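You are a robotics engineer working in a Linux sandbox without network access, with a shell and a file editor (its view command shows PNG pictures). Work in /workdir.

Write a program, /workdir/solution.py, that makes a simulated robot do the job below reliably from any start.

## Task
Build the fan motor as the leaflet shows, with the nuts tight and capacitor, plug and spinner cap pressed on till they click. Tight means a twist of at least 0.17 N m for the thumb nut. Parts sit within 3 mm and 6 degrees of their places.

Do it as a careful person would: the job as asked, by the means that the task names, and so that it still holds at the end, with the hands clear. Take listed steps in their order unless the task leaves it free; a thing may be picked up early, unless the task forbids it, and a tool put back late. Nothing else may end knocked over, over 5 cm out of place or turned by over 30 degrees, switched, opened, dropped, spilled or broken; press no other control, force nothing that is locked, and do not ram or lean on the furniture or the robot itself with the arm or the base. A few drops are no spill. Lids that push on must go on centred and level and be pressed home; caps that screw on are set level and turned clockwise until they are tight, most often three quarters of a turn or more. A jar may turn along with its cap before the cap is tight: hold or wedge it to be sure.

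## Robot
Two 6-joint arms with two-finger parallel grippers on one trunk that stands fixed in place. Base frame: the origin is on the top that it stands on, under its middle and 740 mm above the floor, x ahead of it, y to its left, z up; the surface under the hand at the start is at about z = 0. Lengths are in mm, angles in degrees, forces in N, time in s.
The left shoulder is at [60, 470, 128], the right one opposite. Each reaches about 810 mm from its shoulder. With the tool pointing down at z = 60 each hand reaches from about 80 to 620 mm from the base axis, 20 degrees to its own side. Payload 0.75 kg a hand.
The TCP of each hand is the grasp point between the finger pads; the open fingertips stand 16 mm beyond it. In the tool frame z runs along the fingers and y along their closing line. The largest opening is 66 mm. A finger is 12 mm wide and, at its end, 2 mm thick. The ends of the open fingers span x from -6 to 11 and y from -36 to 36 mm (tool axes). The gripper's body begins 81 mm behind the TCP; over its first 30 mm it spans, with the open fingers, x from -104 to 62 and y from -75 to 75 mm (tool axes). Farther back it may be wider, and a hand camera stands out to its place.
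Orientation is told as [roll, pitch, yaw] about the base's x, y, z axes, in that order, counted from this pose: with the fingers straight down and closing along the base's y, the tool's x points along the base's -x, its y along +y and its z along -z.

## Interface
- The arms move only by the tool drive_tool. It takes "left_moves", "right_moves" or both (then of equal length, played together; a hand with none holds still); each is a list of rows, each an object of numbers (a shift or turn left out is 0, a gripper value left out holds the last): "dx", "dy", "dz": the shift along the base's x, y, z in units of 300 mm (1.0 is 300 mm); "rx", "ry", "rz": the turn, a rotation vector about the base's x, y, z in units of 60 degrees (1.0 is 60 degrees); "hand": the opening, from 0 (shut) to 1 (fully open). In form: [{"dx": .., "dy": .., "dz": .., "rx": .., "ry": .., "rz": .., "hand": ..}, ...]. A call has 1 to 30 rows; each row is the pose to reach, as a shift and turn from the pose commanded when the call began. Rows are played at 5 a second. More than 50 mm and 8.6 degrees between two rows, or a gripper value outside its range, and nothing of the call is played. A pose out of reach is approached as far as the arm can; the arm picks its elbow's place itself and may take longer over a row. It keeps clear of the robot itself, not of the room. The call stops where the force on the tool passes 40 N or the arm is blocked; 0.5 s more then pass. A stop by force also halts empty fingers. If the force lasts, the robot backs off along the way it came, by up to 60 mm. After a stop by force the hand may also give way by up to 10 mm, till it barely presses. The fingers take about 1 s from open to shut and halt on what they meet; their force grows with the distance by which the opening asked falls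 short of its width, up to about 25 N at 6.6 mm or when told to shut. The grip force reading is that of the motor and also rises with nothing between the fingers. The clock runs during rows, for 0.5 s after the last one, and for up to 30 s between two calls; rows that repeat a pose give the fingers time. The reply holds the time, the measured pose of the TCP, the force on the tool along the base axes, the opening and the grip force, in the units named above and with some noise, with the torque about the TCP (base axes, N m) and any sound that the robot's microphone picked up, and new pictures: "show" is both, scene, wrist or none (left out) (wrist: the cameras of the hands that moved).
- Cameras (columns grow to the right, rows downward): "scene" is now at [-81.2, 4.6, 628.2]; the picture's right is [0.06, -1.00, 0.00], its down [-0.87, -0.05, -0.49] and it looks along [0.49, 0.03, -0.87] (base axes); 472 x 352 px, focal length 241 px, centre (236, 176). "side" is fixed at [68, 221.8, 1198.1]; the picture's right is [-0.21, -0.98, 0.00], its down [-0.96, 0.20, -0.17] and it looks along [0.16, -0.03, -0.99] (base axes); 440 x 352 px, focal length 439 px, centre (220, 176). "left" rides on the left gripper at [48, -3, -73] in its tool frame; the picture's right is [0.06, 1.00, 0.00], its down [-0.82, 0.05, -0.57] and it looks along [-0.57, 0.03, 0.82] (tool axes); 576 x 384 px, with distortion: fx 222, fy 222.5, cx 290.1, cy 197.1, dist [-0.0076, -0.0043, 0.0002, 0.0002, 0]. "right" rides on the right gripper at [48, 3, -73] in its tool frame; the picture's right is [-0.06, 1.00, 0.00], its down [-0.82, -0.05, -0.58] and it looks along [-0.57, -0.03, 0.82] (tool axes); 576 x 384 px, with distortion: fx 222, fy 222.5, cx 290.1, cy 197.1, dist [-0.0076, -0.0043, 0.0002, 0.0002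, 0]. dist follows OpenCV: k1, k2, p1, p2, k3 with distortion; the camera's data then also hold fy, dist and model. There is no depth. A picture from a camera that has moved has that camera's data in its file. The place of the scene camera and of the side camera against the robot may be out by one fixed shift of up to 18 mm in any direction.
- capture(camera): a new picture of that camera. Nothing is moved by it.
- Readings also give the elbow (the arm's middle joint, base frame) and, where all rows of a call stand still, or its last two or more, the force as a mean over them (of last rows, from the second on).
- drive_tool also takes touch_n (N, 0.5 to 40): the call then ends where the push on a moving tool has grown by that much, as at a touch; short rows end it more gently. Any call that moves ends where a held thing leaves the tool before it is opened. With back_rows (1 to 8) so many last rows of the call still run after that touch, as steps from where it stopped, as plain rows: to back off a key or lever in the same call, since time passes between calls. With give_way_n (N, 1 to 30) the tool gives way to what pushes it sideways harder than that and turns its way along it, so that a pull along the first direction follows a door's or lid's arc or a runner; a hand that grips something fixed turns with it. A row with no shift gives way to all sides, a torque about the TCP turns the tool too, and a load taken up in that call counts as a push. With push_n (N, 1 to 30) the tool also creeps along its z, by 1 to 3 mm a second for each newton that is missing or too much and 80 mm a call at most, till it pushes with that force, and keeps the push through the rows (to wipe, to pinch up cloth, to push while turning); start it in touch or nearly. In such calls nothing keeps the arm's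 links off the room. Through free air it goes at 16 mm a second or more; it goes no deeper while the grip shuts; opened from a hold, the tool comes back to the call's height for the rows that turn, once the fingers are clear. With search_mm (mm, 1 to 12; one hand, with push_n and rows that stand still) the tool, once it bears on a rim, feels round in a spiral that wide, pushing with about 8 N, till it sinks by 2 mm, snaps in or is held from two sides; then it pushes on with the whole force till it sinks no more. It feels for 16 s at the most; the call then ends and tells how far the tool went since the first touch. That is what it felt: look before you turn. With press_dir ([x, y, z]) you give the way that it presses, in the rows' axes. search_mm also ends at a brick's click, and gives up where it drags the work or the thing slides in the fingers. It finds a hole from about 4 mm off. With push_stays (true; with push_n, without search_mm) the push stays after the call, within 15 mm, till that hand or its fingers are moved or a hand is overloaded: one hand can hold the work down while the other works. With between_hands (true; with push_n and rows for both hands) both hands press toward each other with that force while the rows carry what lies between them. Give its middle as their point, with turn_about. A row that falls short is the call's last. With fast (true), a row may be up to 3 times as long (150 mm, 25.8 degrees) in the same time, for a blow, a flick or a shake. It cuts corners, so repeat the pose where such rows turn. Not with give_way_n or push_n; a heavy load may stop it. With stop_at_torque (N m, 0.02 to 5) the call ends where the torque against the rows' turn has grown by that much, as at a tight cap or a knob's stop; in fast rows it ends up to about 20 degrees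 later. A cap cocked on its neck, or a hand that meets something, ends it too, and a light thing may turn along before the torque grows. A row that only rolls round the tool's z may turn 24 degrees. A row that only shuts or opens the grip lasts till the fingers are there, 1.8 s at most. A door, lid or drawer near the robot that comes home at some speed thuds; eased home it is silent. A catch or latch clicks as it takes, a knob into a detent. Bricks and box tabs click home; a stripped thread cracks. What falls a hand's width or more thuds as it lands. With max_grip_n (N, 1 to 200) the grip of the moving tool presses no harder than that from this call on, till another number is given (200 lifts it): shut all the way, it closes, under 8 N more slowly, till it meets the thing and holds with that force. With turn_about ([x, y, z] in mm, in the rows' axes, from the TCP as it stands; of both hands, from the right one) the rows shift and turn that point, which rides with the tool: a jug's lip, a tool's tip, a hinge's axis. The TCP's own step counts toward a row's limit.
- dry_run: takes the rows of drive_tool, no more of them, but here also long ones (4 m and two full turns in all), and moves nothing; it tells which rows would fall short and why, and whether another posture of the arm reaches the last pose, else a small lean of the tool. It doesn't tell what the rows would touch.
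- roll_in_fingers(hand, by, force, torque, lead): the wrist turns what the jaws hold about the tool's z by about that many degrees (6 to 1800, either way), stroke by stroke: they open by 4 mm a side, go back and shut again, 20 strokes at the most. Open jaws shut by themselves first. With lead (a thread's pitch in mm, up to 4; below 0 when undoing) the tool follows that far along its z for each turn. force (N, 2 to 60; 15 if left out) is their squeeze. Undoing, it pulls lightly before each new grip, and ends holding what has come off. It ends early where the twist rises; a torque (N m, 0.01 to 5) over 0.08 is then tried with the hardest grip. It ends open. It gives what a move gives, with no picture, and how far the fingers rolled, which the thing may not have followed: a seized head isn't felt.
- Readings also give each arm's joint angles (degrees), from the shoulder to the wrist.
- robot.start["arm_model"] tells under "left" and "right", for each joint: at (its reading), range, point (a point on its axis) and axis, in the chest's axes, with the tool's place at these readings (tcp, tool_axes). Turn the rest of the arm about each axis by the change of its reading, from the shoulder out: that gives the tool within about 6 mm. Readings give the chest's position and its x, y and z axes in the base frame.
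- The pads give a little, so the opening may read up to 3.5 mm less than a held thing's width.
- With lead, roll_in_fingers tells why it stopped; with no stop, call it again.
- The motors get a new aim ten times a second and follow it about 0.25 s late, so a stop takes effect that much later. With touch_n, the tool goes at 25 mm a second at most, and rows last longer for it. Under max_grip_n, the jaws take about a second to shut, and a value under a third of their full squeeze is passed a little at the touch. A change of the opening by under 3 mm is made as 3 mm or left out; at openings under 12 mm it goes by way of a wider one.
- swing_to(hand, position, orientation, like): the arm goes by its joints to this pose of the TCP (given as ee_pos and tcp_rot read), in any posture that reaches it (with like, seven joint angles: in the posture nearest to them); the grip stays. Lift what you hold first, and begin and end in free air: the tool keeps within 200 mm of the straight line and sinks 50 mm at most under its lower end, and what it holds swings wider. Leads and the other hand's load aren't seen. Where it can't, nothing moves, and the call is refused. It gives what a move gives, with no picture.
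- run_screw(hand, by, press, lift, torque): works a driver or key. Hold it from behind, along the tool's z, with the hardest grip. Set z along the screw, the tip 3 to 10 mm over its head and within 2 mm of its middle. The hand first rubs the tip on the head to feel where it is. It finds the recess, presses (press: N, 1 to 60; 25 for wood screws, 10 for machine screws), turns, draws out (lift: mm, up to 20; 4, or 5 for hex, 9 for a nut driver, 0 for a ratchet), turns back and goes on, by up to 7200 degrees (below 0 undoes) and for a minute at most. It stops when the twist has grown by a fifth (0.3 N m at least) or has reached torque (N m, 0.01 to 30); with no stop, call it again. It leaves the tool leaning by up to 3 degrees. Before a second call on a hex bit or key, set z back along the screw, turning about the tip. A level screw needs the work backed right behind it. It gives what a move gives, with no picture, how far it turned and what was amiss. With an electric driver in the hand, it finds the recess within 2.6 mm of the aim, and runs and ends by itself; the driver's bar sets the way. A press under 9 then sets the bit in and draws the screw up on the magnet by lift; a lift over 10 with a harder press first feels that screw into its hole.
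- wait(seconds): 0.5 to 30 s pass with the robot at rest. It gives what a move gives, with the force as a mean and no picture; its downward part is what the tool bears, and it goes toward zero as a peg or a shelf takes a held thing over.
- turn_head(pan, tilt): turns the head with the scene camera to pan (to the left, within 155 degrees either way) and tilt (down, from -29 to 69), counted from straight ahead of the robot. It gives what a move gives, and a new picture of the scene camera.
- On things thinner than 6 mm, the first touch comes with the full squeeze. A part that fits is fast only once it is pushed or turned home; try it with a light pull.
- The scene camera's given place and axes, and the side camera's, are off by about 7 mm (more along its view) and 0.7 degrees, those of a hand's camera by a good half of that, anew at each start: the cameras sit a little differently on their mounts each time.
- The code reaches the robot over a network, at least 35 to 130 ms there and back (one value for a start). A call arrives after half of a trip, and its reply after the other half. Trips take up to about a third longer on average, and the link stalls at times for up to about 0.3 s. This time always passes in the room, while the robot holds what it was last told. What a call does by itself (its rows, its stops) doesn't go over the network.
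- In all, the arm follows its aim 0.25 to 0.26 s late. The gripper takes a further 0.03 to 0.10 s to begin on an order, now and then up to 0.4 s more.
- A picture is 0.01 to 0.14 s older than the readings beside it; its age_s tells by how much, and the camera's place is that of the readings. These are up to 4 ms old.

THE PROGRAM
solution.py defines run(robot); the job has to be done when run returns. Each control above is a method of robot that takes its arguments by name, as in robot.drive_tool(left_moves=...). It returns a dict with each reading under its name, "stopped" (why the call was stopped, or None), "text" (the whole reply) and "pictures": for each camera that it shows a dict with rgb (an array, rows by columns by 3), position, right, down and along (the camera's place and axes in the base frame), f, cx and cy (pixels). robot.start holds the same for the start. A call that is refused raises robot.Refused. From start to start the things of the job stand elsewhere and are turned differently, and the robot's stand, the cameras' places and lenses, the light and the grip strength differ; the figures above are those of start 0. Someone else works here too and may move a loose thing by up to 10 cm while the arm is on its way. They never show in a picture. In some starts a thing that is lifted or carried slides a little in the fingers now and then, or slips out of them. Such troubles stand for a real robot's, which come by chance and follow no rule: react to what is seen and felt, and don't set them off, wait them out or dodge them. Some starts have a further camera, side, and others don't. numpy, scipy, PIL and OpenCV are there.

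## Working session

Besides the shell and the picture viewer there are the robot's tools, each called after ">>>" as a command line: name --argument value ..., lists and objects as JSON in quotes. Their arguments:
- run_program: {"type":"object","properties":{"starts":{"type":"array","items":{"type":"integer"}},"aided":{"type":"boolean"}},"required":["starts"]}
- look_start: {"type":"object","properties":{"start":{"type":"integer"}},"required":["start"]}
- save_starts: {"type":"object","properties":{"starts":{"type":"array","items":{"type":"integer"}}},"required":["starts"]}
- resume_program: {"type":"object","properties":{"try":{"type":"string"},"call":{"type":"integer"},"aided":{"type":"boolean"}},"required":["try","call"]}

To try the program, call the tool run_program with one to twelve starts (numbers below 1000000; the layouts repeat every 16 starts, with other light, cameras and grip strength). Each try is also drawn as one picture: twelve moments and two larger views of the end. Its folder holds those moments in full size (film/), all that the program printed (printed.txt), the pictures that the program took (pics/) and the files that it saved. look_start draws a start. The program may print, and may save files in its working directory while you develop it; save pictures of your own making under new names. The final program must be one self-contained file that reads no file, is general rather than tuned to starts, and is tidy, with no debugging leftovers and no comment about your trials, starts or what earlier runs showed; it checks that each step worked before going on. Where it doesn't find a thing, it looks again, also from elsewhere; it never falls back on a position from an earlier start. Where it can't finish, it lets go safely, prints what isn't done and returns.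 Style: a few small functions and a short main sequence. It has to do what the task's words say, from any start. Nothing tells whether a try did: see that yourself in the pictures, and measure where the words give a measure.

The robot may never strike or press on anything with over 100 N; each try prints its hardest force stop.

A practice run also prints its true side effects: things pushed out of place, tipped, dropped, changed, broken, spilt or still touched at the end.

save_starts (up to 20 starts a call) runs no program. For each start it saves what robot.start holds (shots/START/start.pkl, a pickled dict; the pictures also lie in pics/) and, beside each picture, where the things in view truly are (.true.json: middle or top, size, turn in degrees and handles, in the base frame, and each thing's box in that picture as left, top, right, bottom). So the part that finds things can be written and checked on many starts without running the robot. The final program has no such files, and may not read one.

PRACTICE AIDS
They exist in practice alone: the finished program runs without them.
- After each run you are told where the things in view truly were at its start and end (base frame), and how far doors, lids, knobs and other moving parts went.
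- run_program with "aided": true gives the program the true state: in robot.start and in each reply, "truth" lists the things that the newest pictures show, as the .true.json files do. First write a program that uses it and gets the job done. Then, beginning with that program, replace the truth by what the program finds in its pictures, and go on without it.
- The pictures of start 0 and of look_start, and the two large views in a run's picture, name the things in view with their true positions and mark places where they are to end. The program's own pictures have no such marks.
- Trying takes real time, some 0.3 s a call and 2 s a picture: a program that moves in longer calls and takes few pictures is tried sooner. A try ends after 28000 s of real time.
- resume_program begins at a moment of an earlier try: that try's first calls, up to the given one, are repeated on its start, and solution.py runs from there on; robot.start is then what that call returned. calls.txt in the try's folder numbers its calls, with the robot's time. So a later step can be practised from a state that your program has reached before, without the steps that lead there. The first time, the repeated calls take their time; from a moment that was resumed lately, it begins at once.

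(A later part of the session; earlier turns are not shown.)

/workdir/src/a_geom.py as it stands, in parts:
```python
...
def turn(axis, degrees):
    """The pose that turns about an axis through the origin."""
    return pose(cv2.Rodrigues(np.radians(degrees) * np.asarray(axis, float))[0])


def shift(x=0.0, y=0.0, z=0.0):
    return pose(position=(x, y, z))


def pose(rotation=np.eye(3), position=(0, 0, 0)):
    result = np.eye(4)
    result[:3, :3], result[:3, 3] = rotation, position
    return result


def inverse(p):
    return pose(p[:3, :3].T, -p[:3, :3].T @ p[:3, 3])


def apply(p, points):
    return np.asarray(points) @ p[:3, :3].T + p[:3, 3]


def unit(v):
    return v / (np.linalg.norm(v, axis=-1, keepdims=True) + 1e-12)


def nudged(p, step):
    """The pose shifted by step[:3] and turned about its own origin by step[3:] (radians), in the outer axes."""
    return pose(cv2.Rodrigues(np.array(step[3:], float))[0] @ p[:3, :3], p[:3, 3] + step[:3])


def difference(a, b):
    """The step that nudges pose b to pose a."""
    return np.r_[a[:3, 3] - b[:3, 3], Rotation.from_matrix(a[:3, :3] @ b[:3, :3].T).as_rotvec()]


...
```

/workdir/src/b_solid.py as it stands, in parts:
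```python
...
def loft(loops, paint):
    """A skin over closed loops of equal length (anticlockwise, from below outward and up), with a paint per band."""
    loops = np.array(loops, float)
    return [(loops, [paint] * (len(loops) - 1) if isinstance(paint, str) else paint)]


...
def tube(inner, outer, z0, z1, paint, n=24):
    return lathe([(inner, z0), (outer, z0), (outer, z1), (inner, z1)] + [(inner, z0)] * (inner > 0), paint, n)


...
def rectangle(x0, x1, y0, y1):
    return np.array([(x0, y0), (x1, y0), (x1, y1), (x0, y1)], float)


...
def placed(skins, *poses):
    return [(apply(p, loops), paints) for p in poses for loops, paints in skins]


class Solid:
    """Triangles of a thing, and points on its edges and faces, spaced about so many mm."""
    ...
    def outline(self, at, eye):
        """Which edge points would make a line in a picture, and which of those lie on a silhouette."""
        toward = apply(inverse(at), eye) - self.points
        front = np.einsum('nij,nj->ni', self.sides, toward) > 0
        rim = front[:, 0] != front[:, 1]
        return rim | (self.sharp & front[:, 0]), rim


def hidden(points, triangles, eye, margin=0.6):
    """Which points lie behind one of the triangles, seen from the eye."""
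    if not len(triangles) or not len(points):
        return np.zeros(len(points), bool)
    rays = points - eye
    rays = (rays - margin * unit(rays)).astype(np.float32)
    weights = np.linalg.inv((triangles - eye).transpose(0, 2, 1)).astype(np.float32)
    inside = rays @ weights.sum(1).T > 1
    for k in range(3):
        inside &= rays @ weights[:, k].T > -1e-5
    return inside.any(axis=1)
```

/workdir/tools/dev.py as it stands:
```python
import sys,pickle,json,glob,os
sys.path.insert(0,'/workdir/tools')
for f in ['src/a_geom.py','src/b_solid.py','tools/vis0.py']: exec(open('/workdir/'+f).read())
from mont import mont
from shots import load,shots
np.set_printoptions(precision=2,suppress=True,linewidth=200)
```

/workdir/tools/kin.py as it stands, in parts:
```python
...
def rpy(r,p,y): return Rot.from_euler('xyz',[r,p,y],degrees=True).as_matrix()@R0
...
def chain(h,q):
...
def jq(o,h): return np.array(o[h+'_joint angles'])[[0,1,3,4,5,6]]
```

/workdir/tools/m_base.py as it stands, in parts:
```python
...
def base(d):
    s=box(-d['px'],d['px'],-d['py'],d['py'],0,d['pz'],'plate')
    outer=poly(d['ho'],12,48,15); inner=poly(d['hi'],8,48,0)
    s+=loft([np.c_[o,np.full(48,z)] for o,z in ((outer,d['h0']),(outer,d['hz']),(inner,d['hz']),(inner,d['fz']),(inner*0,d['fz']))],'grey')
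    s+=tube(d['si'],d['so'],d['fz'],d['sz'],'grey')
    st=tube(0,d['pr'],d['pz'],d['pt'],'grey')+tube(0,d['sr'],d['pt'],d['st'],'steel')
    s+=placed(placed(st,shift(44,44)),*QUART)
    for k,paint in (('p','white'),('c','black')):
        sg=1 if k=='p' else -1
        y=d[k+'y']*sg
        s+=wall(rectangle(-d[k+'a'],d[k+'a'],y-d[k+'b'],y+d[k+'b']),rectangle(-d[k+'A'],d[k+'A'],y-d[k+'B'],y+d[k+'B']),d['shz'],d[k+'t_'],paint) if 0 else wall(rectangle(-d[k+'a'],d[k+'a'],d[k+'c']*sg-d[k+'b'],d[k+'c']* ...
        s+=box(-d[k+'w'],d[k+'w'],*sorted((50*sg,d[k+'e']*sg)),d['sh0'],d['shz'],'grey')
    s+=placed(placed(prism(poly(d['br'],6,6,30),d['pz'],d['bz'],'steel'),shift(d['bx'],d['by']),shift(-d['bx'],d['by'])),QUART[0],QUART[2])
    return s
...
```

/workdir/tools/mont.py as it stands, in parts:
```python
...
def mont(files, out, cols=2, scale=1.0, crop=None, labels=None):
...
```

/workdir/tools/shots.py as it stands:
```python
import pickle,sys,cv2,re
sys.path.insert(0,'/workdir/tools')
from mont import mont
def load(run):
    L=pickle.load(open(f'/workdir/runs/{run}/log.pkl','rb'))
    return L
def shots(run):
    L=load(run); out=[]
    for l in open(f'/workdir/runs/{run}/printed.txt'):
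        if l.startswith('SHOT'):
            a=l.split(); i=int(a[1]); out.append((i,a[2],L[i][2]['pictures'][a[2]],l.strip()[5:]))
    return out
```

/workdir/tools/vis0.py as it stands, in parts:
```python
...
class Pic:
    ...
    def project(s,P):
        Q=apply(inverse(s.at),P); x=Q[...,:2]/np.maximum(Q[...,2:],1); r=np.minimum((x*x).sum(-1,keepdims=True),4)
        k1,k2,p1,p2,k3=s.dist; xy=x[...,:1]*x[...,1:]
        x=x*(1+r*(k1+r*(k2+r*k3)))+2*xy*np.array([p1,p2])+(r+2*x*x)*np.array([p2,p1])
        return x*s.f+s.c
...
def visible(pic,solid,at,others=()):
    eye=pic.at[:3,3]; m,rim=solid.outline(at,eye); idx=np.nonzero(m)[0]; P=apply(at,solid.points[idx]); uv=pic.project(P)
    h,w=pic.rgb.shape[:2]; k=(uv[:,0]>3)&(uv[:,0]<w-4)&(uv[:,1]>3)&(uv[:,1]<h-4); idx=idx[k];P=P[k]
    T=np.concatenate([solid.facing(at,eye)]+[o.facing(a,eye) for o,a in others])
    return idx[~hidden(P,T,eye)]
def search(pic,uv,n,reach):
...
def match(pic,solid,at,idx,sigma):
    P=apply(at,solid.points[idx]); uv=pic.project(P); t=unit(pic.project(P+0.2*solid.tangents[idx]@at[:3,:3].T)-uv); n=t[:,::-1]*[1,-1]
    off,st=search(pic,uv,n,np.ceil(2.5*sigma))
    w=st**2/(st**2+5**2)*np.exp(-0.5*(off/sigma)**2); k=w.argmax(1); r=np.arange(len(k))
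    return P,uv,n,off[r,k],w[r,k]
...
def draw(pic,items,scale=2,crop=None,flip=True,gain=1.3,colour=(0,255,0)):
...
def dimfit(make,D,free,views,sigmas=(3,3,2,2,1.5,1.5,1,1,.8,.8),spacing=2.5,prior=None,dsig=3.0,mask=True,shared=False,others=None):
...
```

View /workdir/view/a.png

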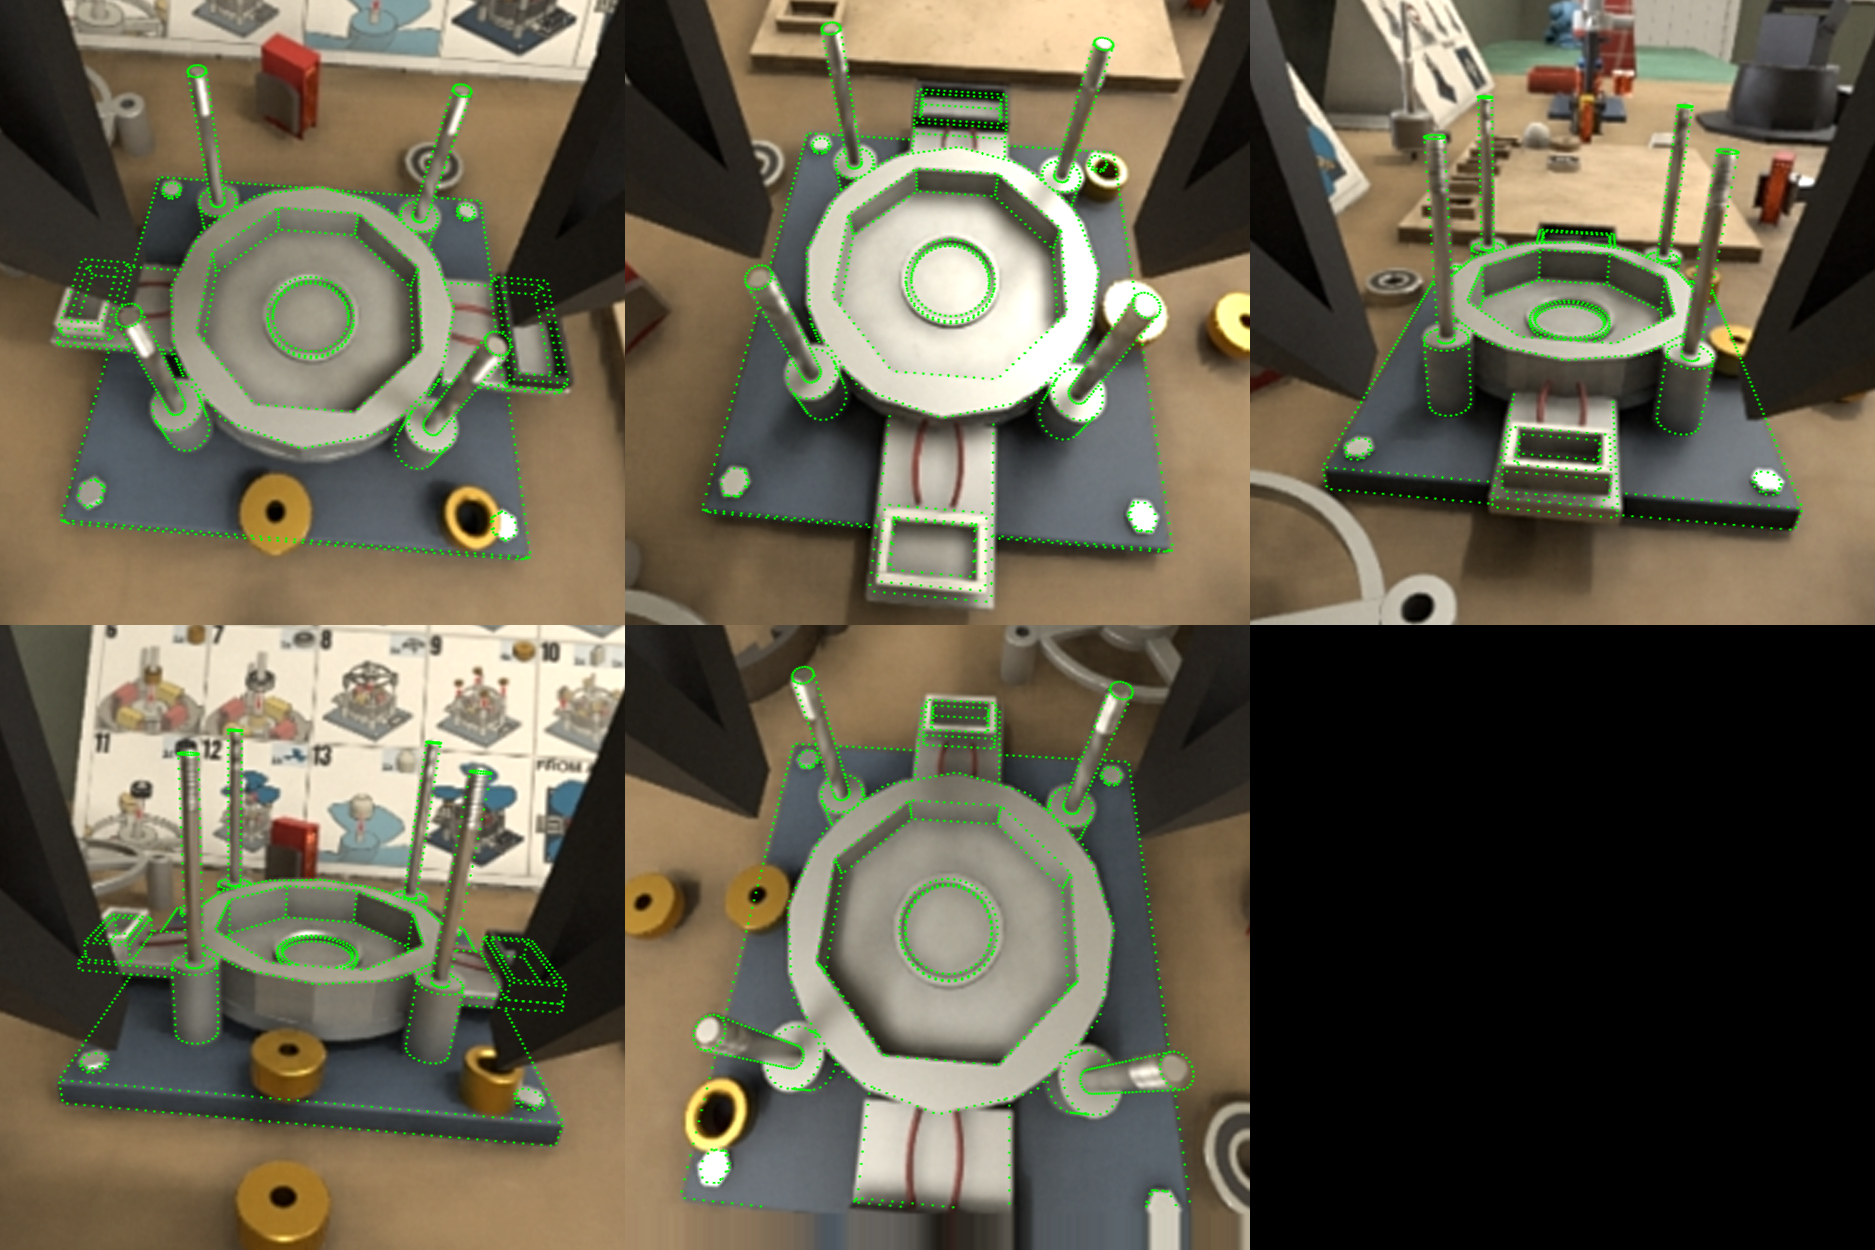

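```bash
cd /workdir; python3 - <<'E'
s=open('src/b_solid.py').read()
s=s.replace("[(inner, z0)] * (inner > 0)","([(inner, z0)] if inner else [])")
i=s.index('def hidden')
s=s[:i]+'''def hidden(points, triangles, camera, margin=0.6):
    """Which points lie behind one of the triangles, seen from a camera at this pose."""
    result = np.zeros(len(points), bool)
    rays, corners = apply(inverse(camera), points), apply(inverse(camera), triangles)
    corners = corners[corners[:, :, 2].max(axis=1) > 1]
    if not len(corners) or not len(points):
        return result
    spots, flat = rays[:, :2] / rays[:, 2:].clip(1), corners[..., :2] / corners[..., 2:].clip(1)
    low, high = flat.min(axis=1), flat.max(axis=1)
    rays = (rays - margin * unit(rays)).astype(np.float32)
    a, b, c = corners.transpose(1, 0, 2)
    weights = np.stack([np.cross(b, c), np.cross(c, a), np.cross(a, b)])
    weights = (weights / np.sum(weights[0] * a, axis=1)[:, None]).astype(np.float32)
    count = int(np.sqrt(len(points) / 60)) + 1
    for column in np.array_split(np.argsort(spots[:, 0]), count):
        for tile in np.array_split(column[np.argsort(spots[column, 1])], count):
            near = np.all((high >= spots[tile].min(axis=0)) & (low <= spots[tile].max(axis=0)), axis=1)
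            share = weights[:, near] @ rays[tile].T
            result[tile] = ((share.min(axis=0) > -1e-5) & (share.sum(axis=0) > 1)).any(axis=0)
    return result

'''
open('src/b_solid.py','w').write(s)
s=open('tools/vis0.py').read().replace('hidden(P,T,eye)','hidden(P,T,pic.at)'); open('tools/vis0.py','w').write(s)
s=open('tools/dev.py').read(); open('tools/dev.py','w').write("import os; os.environ['OPENBLAS_NUM_THREADS']='1'\n"+s+"cv2.setNumThreads(1)\n")
E
time python3 tools/f_base3.py
```

```text
px=78.94, py=83.86, ho=53.62, hi=41.99, hz=41.87, fz=24.93, si=17.57, so=17.94, sz=26.66, pr=8.95, pt=42.20, sr=2.63, st=113.53, pc=89.63, pa=12.92, pb=6.61, pA=15.92, pB=9.55, ph=34.60, cc=89.54, ca=20.59, cb=9.15, cA=22.88, cB=11.11, ch=33.89, shz=24.88, sh0=20.43, pw=19.05, pe=102.87, cw=22.98, ce=99.15(?0.3), br=4.41, bz=13.19, bx=69.74, by=74.95
w,rms [[0.67, 0.59, 0.66, 0.67, 0.7, 0.69, 0.64, 0.61, 0.58, 0.63, 0.58, 0.64, 0.62, 0.63, 0.61, 0.58, 0.61, 0.54, 0.61, 0.59, 0.59, 0.63, 0.63, 0.59, 0.54, 0.54, 0.57, 0.58, 0.64, 0.67, 0.65, 0.7, 0.67, 0.61, 0.61, 0.61, 0.67, 0.52, 0.57, 0.6, 0.58, 0.57, 0.5, 0.47, 0.5, 0.55], [0.36, 0.42, 0.39, 0.42, 0.35, 0.39, 0.39, 0.41, 0.44, 0.42, 0.44, 0.4, 0.44, 0.43, 0.43, 0.43, 0.42, 0.49, 0.43, 0.42, 0.42, 0.42, 0.4, 0.42, 0.45, 0.44, 0.44, 0.41, 0.41, 0.38, 0.42, 0.38, 0.39, 0.43, 0.41, 0.43, 0.39, 0.47, 0.46, 0.45, 0.45, 0.46, 0.45, 0.48, 0.48, 0.44]]
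real	0m54.662s
user	0m50.922s
sys	0m3.482s
```

```bash
cd /workdir; cat > tools/f_arm.py <<'E'
from dev import *
import kin
from scipy.optimize import least_squares
D,ALL=pickle.load(open('view/at3.pkl','rb'))
def data(run):
    L=load(run); S=shots(run); out=[]
    for s,a in zip(S,ALL[run]):
        o=L[s[0]][2]; pic=Pic(s[2]); out.append((kin.jq(o,'left'),pic.read,inverse(pic.read)@a,o))
    return out
def grav(q):
    p,R,P,A=kin.chain('left',q)
    masses=[((P[1]+P[2])/2,0.8,1),((P[2]+P[4])/2,0.75,2),(P[4]+R[:,2]*90,0.8,4),(P[4]+R@[-60,0,120],0.1,5)]
    return np.array([sum(A[j]@np.cross(c-P[j],[0,0,-9.81*m])/1000 for c,m,l in masses if l>=j) for j in range(6)])
def model(x,q,read):
    p,R,P,A=kin.chain('left',q); d=np.radians(x[3:9]+x[15:21]*grav(q)); T=np.eye(4)
    for j in range(6): T=T@shift(*P[j])@turn(A[j],np.degrees(d[j]))@shift(*-P[j])
    return T@read@nudged(np.eye(4),np.r_[x[9:12],np.radians(x[12:15])])
def resid(x,dat):
    B=shift(x[0],x[1],0)@turn(Z,x[2]); r=[]
    for q,read,rel,o in dat:
        rel=rel.copy(); rel[:3,3]=(rel[:3,3]+rel[:3,2]*10)*x[21]-rel[:3,2]*10
        r.append(difference(model(x,q,read)@rel@shift(z=40),B@shift(z=40))*[1,1,1,57.3,57.3,57.3])
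    return np.array(r)
if __name__=='__main__':
  for run in list(ALL)[1:]:
    dat=data(run)+(data('003_start0') if run=='004_start0' else [])
    x0=np.zeros(22); x0[:2]=(dat[0][1]@dat[0][2])[:2,3]; x0[21]=1
    sd=np.r_[100,100,30,[2]*6,[3]*3,[.5]*3,[.3,.3,.3,1,1,1],.05]
    r=least_squares(lambda x:np.r_[(resid(x,dat)/[.5,.5,.5,.2,.2,.2]).ravel(),(x-x0)/sd],x0)
    x=r.x; print(run,'B',x[:3],'dq',x[3:9],'mount',x[9:15],'c',x[15:21],'scale %.3f'%x[21]); R=resid(x,dat); print(' rms',R.std(0))
    if run in('004_start0','004_start1'):
        for d,rr in zip(dat[:16],R): print('   ',difference(d[1]@d[2],shift(x[0],x[1])@turn(Z,x[2]))*[1,1,1,57.3,57.3,57.3],rr)
E
python3 tools/f_arm.py
```

```text
004_start0 B [319.24 126.67  -0.31] dq [-0.03 -0.09 -0.05  1.31 -0.45  0.04] mount [ 2.14 -0.73 -0.4  -0.14  0.11  0.03] c [-0.   -0.   -0.04  0.09  0.2   0.  ] scale 0.949
 rms [0.15 0.15 0.16 0.15 0.11 0.04]
    [  5.5    6.38 -14.34   1.43  -0.26  -0.24] [-0.15  0.15  0.04  0.14  0.15  0.02]
    [  3.15   3.47 -14.52   1.46  -0.32  -0.39] [-0.22 -0.16  0.01  0.06  0.03 -0.06]
    [ -1.36   4.29 -15.22   1.43  -0.1   -0.27] [-0.04  0.03 -0.14 -0.13  0.23  0.03]
    [ -7.81  -3.66 -16.33   1.38   0.18  -0.8 ] [ 0.02 -0.13  0.17 -0.06 -0.08 -0.02]
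    [14.12 -1.49 -9.56  0.9  -0.85 -0.37] [-0.19  0.01 -0.06 -0.11  0.07  0.06]
    [  7.65   9.64 -13.17   0.93  -0.68  -0.25] [-0.17  0.15  0.37 -0.28 -0.08  0.02]
    [  5.39  12.46 -14.37   1.42  -0.8   -0.2 ] [ 0.33 -0.03  0.15  0.13 -0.15  0.02]
    [ 13.62   7.09 -19.22   1.19  -0.77   0.14] [-0.16 -0.12 -0.25  0.04 -0.12  0.02]
    [  1.32   6.11 -16.02   1.28  -0.25   0.01] [ 0.13  0.1   0.08 -0.16  0.04 -0.01]
    [  3.08   3.68 -14.89   1.6   -0.3   -0.35] [-0.2   0.03 -0.3   0.19  0.04 -0.02]
    [  3.89   3.68 -14.88   1.5   -0.32  -0.32] [ 0.08  0.04  0.04  0.1   0.04 -0.01]
    [  3.22   3.2  -15.     1.64  -0.37  -0.3 ] [-0.09 -0.41  0.07  0.23 -0.03  0.01]
    [  3.12   3.72 -14.18   1.46  -0.24  -0.39] [-0.06 -0.08 -0.19  0.06  0.12 -0.05]
    [  3.72   3.72 -14.83   1.5   -0.37  -0.31] [ 0.22 -0.07  0.12  0.09 -0.02 -0.02]
    [  3.55   3.52 -14.91   1.35  -0.59  -0.32] [-0.17 -0.18  0.   -0.05 -0.23 -0.02]
    [  3.53   3.96 -14.96   1.66  -0.36  -0.24] [ 0.12  0.07 -0.03  0.25 -0.01  0.06]
004_start1 B [321.7  132.89   0.36] dq [ 0.02  0.25 -0.28 -1.14 -0.2  -1.38] mount [ 2.53 -2.59  1.82  0.08  0.26  0.22] c [-0.   -0.02  0.02 -0.16 -0.1  -0.  ] scale 0.943
 rms [0.18 0.24 0.27 0.42 0.26 0.1 ]
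    [ -1.08  -7.23 -10.92  -0.72   1.03   1.66] [ 0.06 -0.15  0.13  0.09  0.05  0.06]
    [ -3.58 -10.05 -10.69  -0.65   1.22   1.67] [ 0.26 -0.08  0.04  0.13 -0.    0.03]
    [ -8.91 -10.6  -10.25  -0.73   1.2    1.67] [-0.16 -0.27  0.13 -0.09 -0.15  0.03]
    [ -4.23 -17.92  -3.73  -1.1    1.43   1.5 ] [ 0.19  0.49  0.23 -0.1  -0.05  0.05]
    [  6.26  -4.48 -12.48  -0.83   0.96   1.62] [ 0.12  0.2  -0.56  0.05 -0.37 -0.01]
    [  0.25  -1.   -11.2   -0.73   0.94   1.66] [ 0.07 -0.16 -0.08 -0.14  0.16  0.05]
    [ -2.73   2.06 -11.43   0.04   0.82   1.52] [ 0.04  0.19 -0.22  0.44  0.08 -0.06]
    [  2.02  -5.37 -20.14  -2.08   0.09   0.87] [-0.45  0.46 -0.66 -1.5  -0.93 -0.37]
    [ -5.96  -9.16 -13.16  -0.43   1.11   1.39] [-0.04 -0.18  0.16  0.13  0.15 -0.05]
    [ -4.25 -10.05 -10.63  -0.63   1.31   1.68] [-0.38  0.24 -0.11  0.18  0.09  0.03]
    [ -3.62 -10.33 -10.72  -0.64   1.24   1.68] [-0.03 -0.27  0.33  0.16 -0.    0.05]
    [ -3.68 -10.62 -10.66  -0.61   1.31   1.67] [ 0.04 -0.2   0.29  0.2   0.08  0.05]
    [ -3.66  -9.36 -10.49  -0.73   1.08   1.67] [ 0.03 -0.01 -0.05  0.03 -0.12  0.  ]
    [ -3.96 -10.23 -10.99  -0.61   1.32   1.66] [ 0.09 -0.17 -0.01  0.2   0.09  0.04]
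    [ -3.9  -10.11 -10.75  -0.55   1.36   1.68] [ 0.16 -0.04  0.14  0.26  0.12  0.06]
    [ -4.05 -10.17 -10.78  -0.6    1.3    1.67] [-0.   -0.04  0.09  0.2   0.07  0.04]
004_start2 B [257.71  74.05  -1.01] dq [-0.07 -0.23 -0.73  3.08  1.94  1.13] mount [ 1.49  0.7  -1.79 -0.02  0.   -0.12] c [-0.    0.01  0.06  0.09  0.08 -0.  ] scale 0.952
 rms [0.18 0.23 0.25 0.18 0.24 0.06]
004_start4 B [310.73 177.91  -0.04] dq [ 0.    0.5  -0.22  0.49  2.07  1.59] mount [-0.26  3.05  6.02 -0.21  0.08 -0.05] c [ 0.   -0.05  0.08 -0.47 -0.1  -0.  ] scale 0.950
 rms [0.18 0.19 0.16 0.15 0.18 0.06]
004_start6 B [315.95 126.13  -0.43] dq [-0.05  0.19 -0.15  1.43 -0.06  2.4 ] mount [ 0.56 -2.46 -1.12  0.16 -0.11 -0.28] c [ 0.   -0.02  0.03 -0.3   0.26 -0.  ] scale 0.948
 rms [0.14 0.23 0.21 0.24 0.16 0.05]
```

```bash
cd /workdir
cat > tools/f_base4.py <<'E'
from m_base import *
D,ALL=pickle.load(open('view/at3.pkl','rb'))
sc=0.949; ZK=['hz','fz','sz','pt','st','ph','ch','shz','sh0','bz','h0']
D={k:(10+(v-10)*sc if k in ZK else v*sc) for k,v in D.items()}; D.update(pz=10,sx=41.72,si=15.6,so=18,h0=16,sr=3,ce=98)
views=[]
for r in ['003_start0','004_start1','004_start2','004_start4','004_start6']:
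    for s,a in list(zip(shots(r),ALL[r]))[:10 if r[2]=='3' else 7]:
        p=Pic(s[2]); e=p.at[:3,3]; a=a.copy(); a[:3,3]=e+(a[:3,3]+a[:3,2]*10-e)*sc-a[:3,2]*10; views.append([p,a])
D=dimfit(base,D,[k for k in D if k not in('cy','pz','py')],views,sigmas=(1,1,1,.8,.8,.7,.7,.6,.6,.6))
pickle.dump((D,[a for p,a in views]),open('view/at4.pkl','wb'))
sol=Solid(base(D),2.5)
mont([draw(p,[(sol,a)],3,crop=210) for p,a in (views[0],views[5],views[9])],'view/a.png',3)
E
sed -i "s/shift(44,44)/shift(d.get('sx',44),d.get('sx',44))/; s/((outer,d\['h0'\]),/((outer*0,d['h0']),(outer,d['h0']),/" tools/m_base.py; python3 tools/f_base4.py | head -1 && python3 - <<'E'
import sys; sys.path.insert(0,'tools')
from dev import *
S=shots('004_start1'); L=load('004_start1')
ims=[np.uint8(255*(s[2]['rgb'][::-1,::-1,::-1]/255.)**0.6) for s in S[-4:]]
print([L[s[0]][2]['left_finger_gap'] for s in S[-4:]])
mont(ims,'view/b.png',2,1.6,crop=(0,0,576,290))
E
```

```text
px=74.89, ho=50.91, hi=39.85, h0=17.62, hz=40.11, fz=24.17, si=16.53, so=17.97, sz=26.14, pr=8.52, pt=40.45, sr=2.57, st=108.11, pc=85.08, pa=12.26, pb=6.28, pA=15.06, pB=9.05, ph=33.19, cc=84.97, ca=19.52, cb=8.62, cA=21.73, cB=10.59, ch=32.60, shz=24.09, sh0=18.98, pw=18.03, pe=97.95, cw=21.78, ce=98.41, br=4.21, bz=12.94, bx=66.18, by=71.12, sx=41.76
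[66.0, 33.0, 17.0, 0.0]
```

View /workdir/view/a.png

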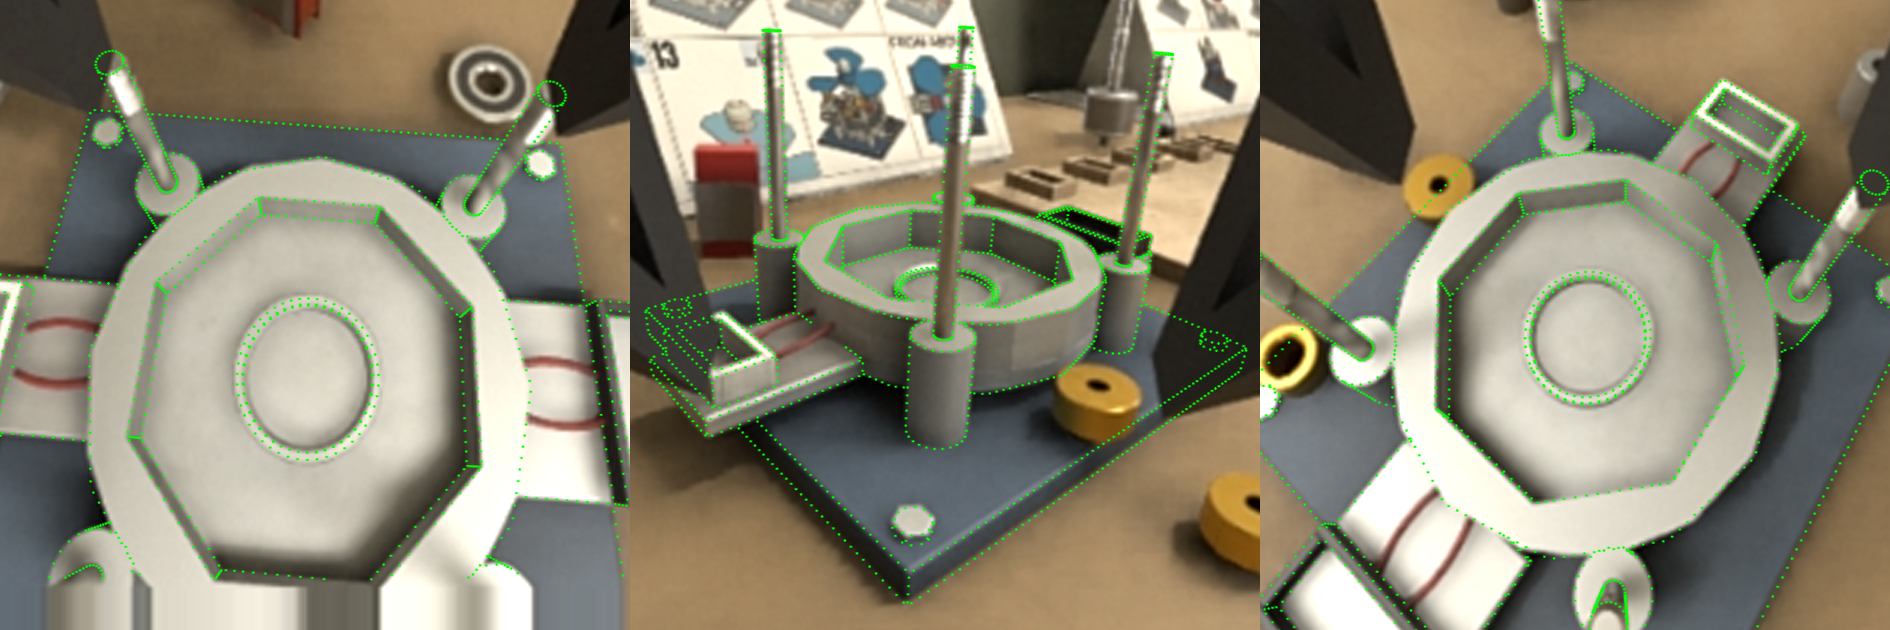

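View /workdir/view/b.png

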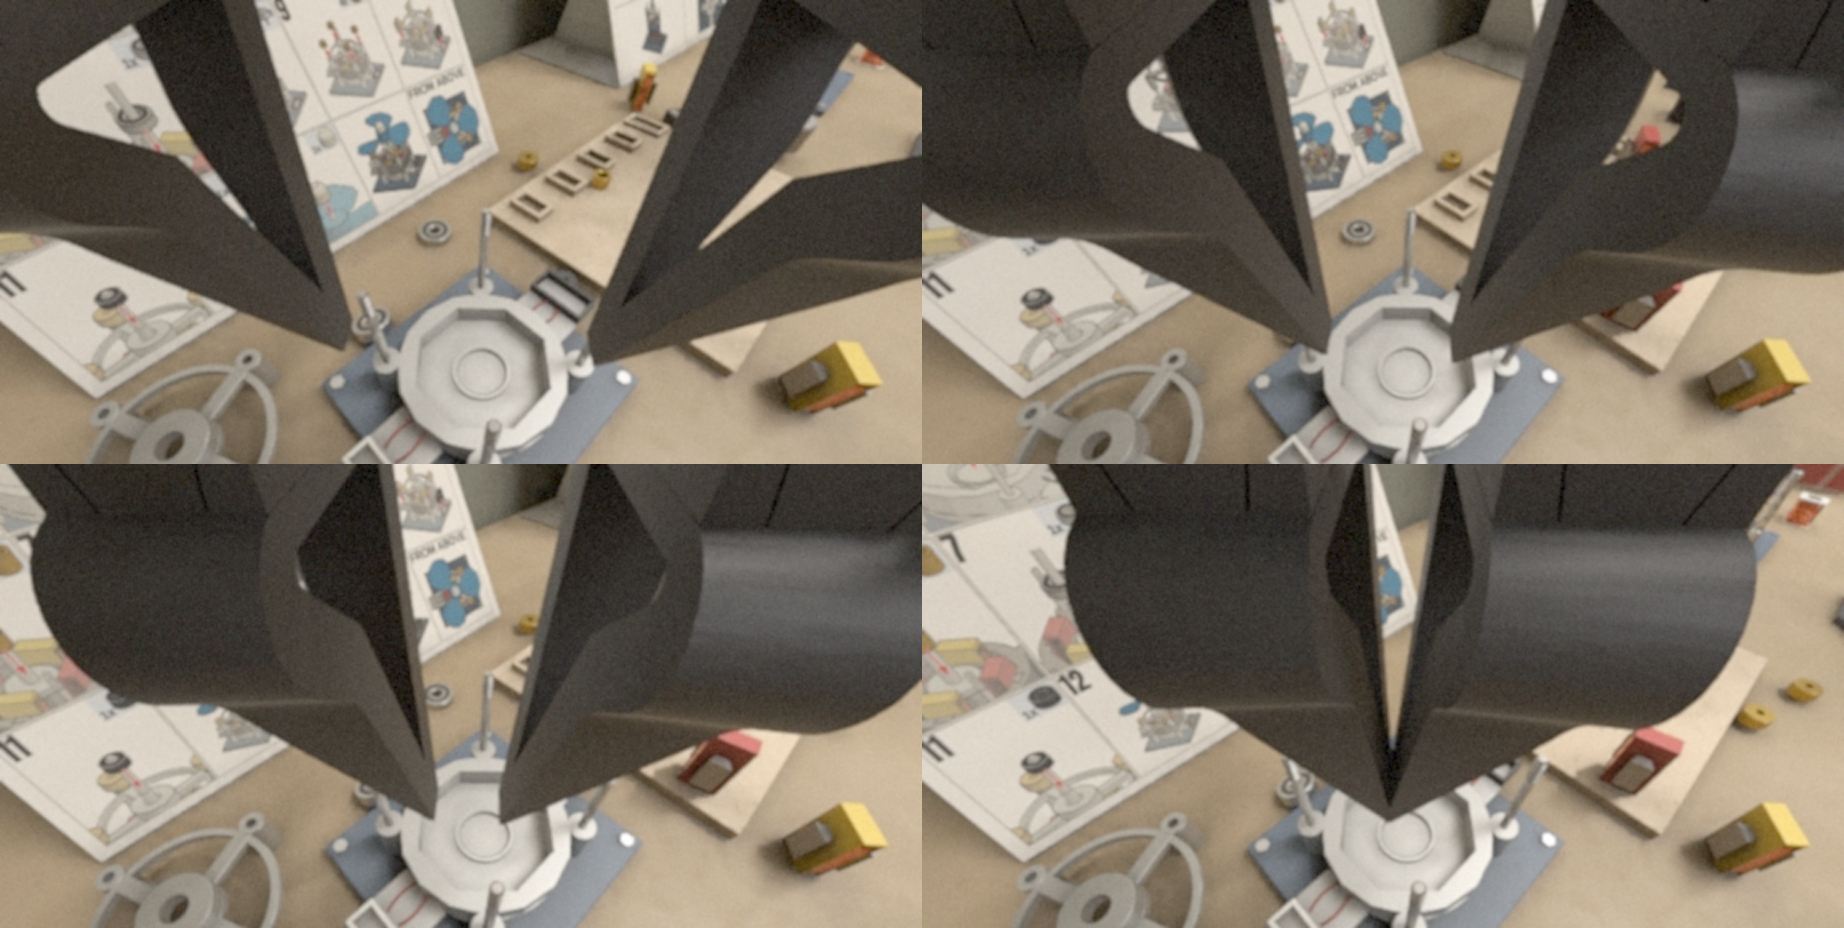

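```bash
cd /workdir
cat > tools/f_fing.py <<'E'
from dev import *
import kin
from scipy.optimize import least_squares
def finger(d):
    secs=[(-81,d['xa3'],d['xb3'],d['yi2']+1,d['yo3']),(d['z2'],d['xa2'],d['xb2'],d['yi2'],d['yo2']),(d['z1'],d['xa1'],d['xb1'],d['yi1'],d['yo1']),(16,d['xa0'],d['xb0'],d['yi0'],d['yo0'])]
    L=[np.c_[rectangle(a,b,c,e),np.full(4,z)] for z,a,b,c,e in secs]
    return loft([L[0]*0+L[0].mean(0)]+L+[L[-1]*0+L[-1].mean(0)],'black')
def mirror(sk): return [(l[:,::-1]*[1,-1,1],p) for l,p in sk]
def hand(d,gap):
    f=placed(finger(d),shift(y=gap/2)); return f+mirror(f)
D=dict(xa0=-5.5,xb0=5.5,yi0=0,yo0=2,z1=-39,xa1=-6,xb1=18,yi1=1.5,yo1=12,z2=-55,xa2=-6.5,xb2=28,yi2=2,yo2=17,xa3=-7,xb3=28,yo3=22)
runs=['004_start0','004_start1','004_start2','004_start4','004_start6']; V=[]
for n,r in enumerate(runs):
    L=load(r); S=shots(r)
    for s in [S[k] for k in (1,2,7,-3,-2,-1)]:
        o=L[s[0]][2]; p=Pic(s[2]); tool=pose(kin.rpy(*o['left_tcp_rot']),o['left_ee_pos']); p.nom=inverse(tool)@p.read; p.at=p.nom
        p.img=cv2.GaussianBlur(p.rgb.astype(np.float32),(0,0),0.7); V.append((n,p,o['left_finger_gap']))
print(V[0][1].nom, V[7][1].nom)
NOM=[pose(Rotation.from_matrix([p.nom[:3,:3] for m,p,g in V if m==n]).mean().as_matrix(),np.mean([p.nom[:3,3] for m,p,g in V if m==n],0)) for n in range(5)]
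M=np.array([[2.14,-0.73,-0.4,-0.14,0.11,0.03],[2.53,-2.59,1.82,0.08,0.26,0.22],[1.49,0.7,-1.79,0,0,-.12],[-0.26,3.05,6.02,-.21,.08,-.05],[.56,-2.46,-1.12,.16,-.11,-.28]]); M[:,3:]=np.radians(M[:,3:])
free=['xa0','xb0','yi0','yo0','xa1','xb1','yi1','yo1']; x=np.r_[[D[k] for k in free],M.ravel()]; x0=x.copy(); n=len(free)
def setx(x):
    d={**D,**dict(zip(free,x))}
    for m,p,g in V: p.at=NOM[m]@nudged(np.eye(4),x[n+6*m:n+6*m+6])
    return d
I=np.eye(4)
for sg in (10,8,6,4,3,2,1.5,1,1):
    d=setx(x); ms=[]
    for m,p,g in V:
        sol=Solid(hand(d,g),2); idx=visible(p,sol,I); rim=sol.outline(I,p.at[:3,3])[1]; idx=idx[rim[idx]&(sol.points[idx,2]>-34)]
        P,uv,nn,off,w=match(p,sol,I,idx,sg)
        inn=cv2.remap(p.img.max(2),(uv+nn*off[:,None])[None].astype(np.float32),None,cv2.INTER_LINEAR)[0]
        ms.append((sol.kept,idx,uv+nn*off[:,None],nn,w))
    def res(x):
        d=setx(x); r=[]; cache={}
        for (m,p,g),(kept,idx,t,nn,w) in zip(V,ms):
            key=round(g)
            if key not in cache: cache[key]=Solid(hand(d,key),cuts=kept).points
            P=cache[key][idx]; P=P+np.c_[0*P[:,0],np.sign(P[:,1])*(g-key)/2,0*P[:,0]]
            r.append(((p.project(P)-t)*nn).sum(1)*np.sqrt(w)/sg)
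        return np.concatenate(r+[(x-x0)/np.r_[[3]*n,[.5,.5,.5,.004,.004,.004]*5]])
    r=least_squares(res,x,max_nfev=3,x_scale=np.r_[[1]*n,[1,1,1,.01,.01,.01]*5]); x=r.x
print(dict(zip(free,x[:n].round(2))),r.fun.std()); print((x[n:].reshape(5,6)-M)*[1,1,1,57,57,57])
d=setx(x)
mont([draw(p,[(Solid(hand(d,g),2),I)],1.5,gain=2) for m,p,g in (V[6],V[9],V[10],V[11])],'view/a.png',2,crop=(0,0,864,420))
E
python3 tools/f_fing.py
```

```text
[[  0.06  -0.82  -0.57  47.35]
 [  1.     0.05   0.04  -2.82]
 [ -0.    -0.58   0.82 -72.81]
 [  0.     0.     0.     1.  ]] [[  0.06  -0.82  -0.57  48.06]
 [  1.     0.05   0.03  -3.26]
 [  0.    -0.57   0.82 -73.16]
 [  0.     0.     0.     1.  ]]
{'xa0': np.float64(-1.76), 'xb0': np.float64(8.32), 'yi0': np.float64(0.01), 'yo0': np.float64(0.8), 'xa1': np.float64(-19.87), 'xb1': np.float64(19.67), 'yi1': np.float64(4.63), 'yo1': np.float64(23.8)} 0.4065892843670892
[[-0.19  0.11 -0.46  0.03 -0.16  0.34]
 [-0.13  0.33 -0.15  0.06  0.09 -0.23]
 [ 0.1  -0.25  0.68  0.04 -0.11  0.14]
 [-0.15 -0.9   1.45  0.01 -0.09 -0.2 ]
 [ 0.5  -0.56  0.04  0.08 -0.17  0.31]]
```

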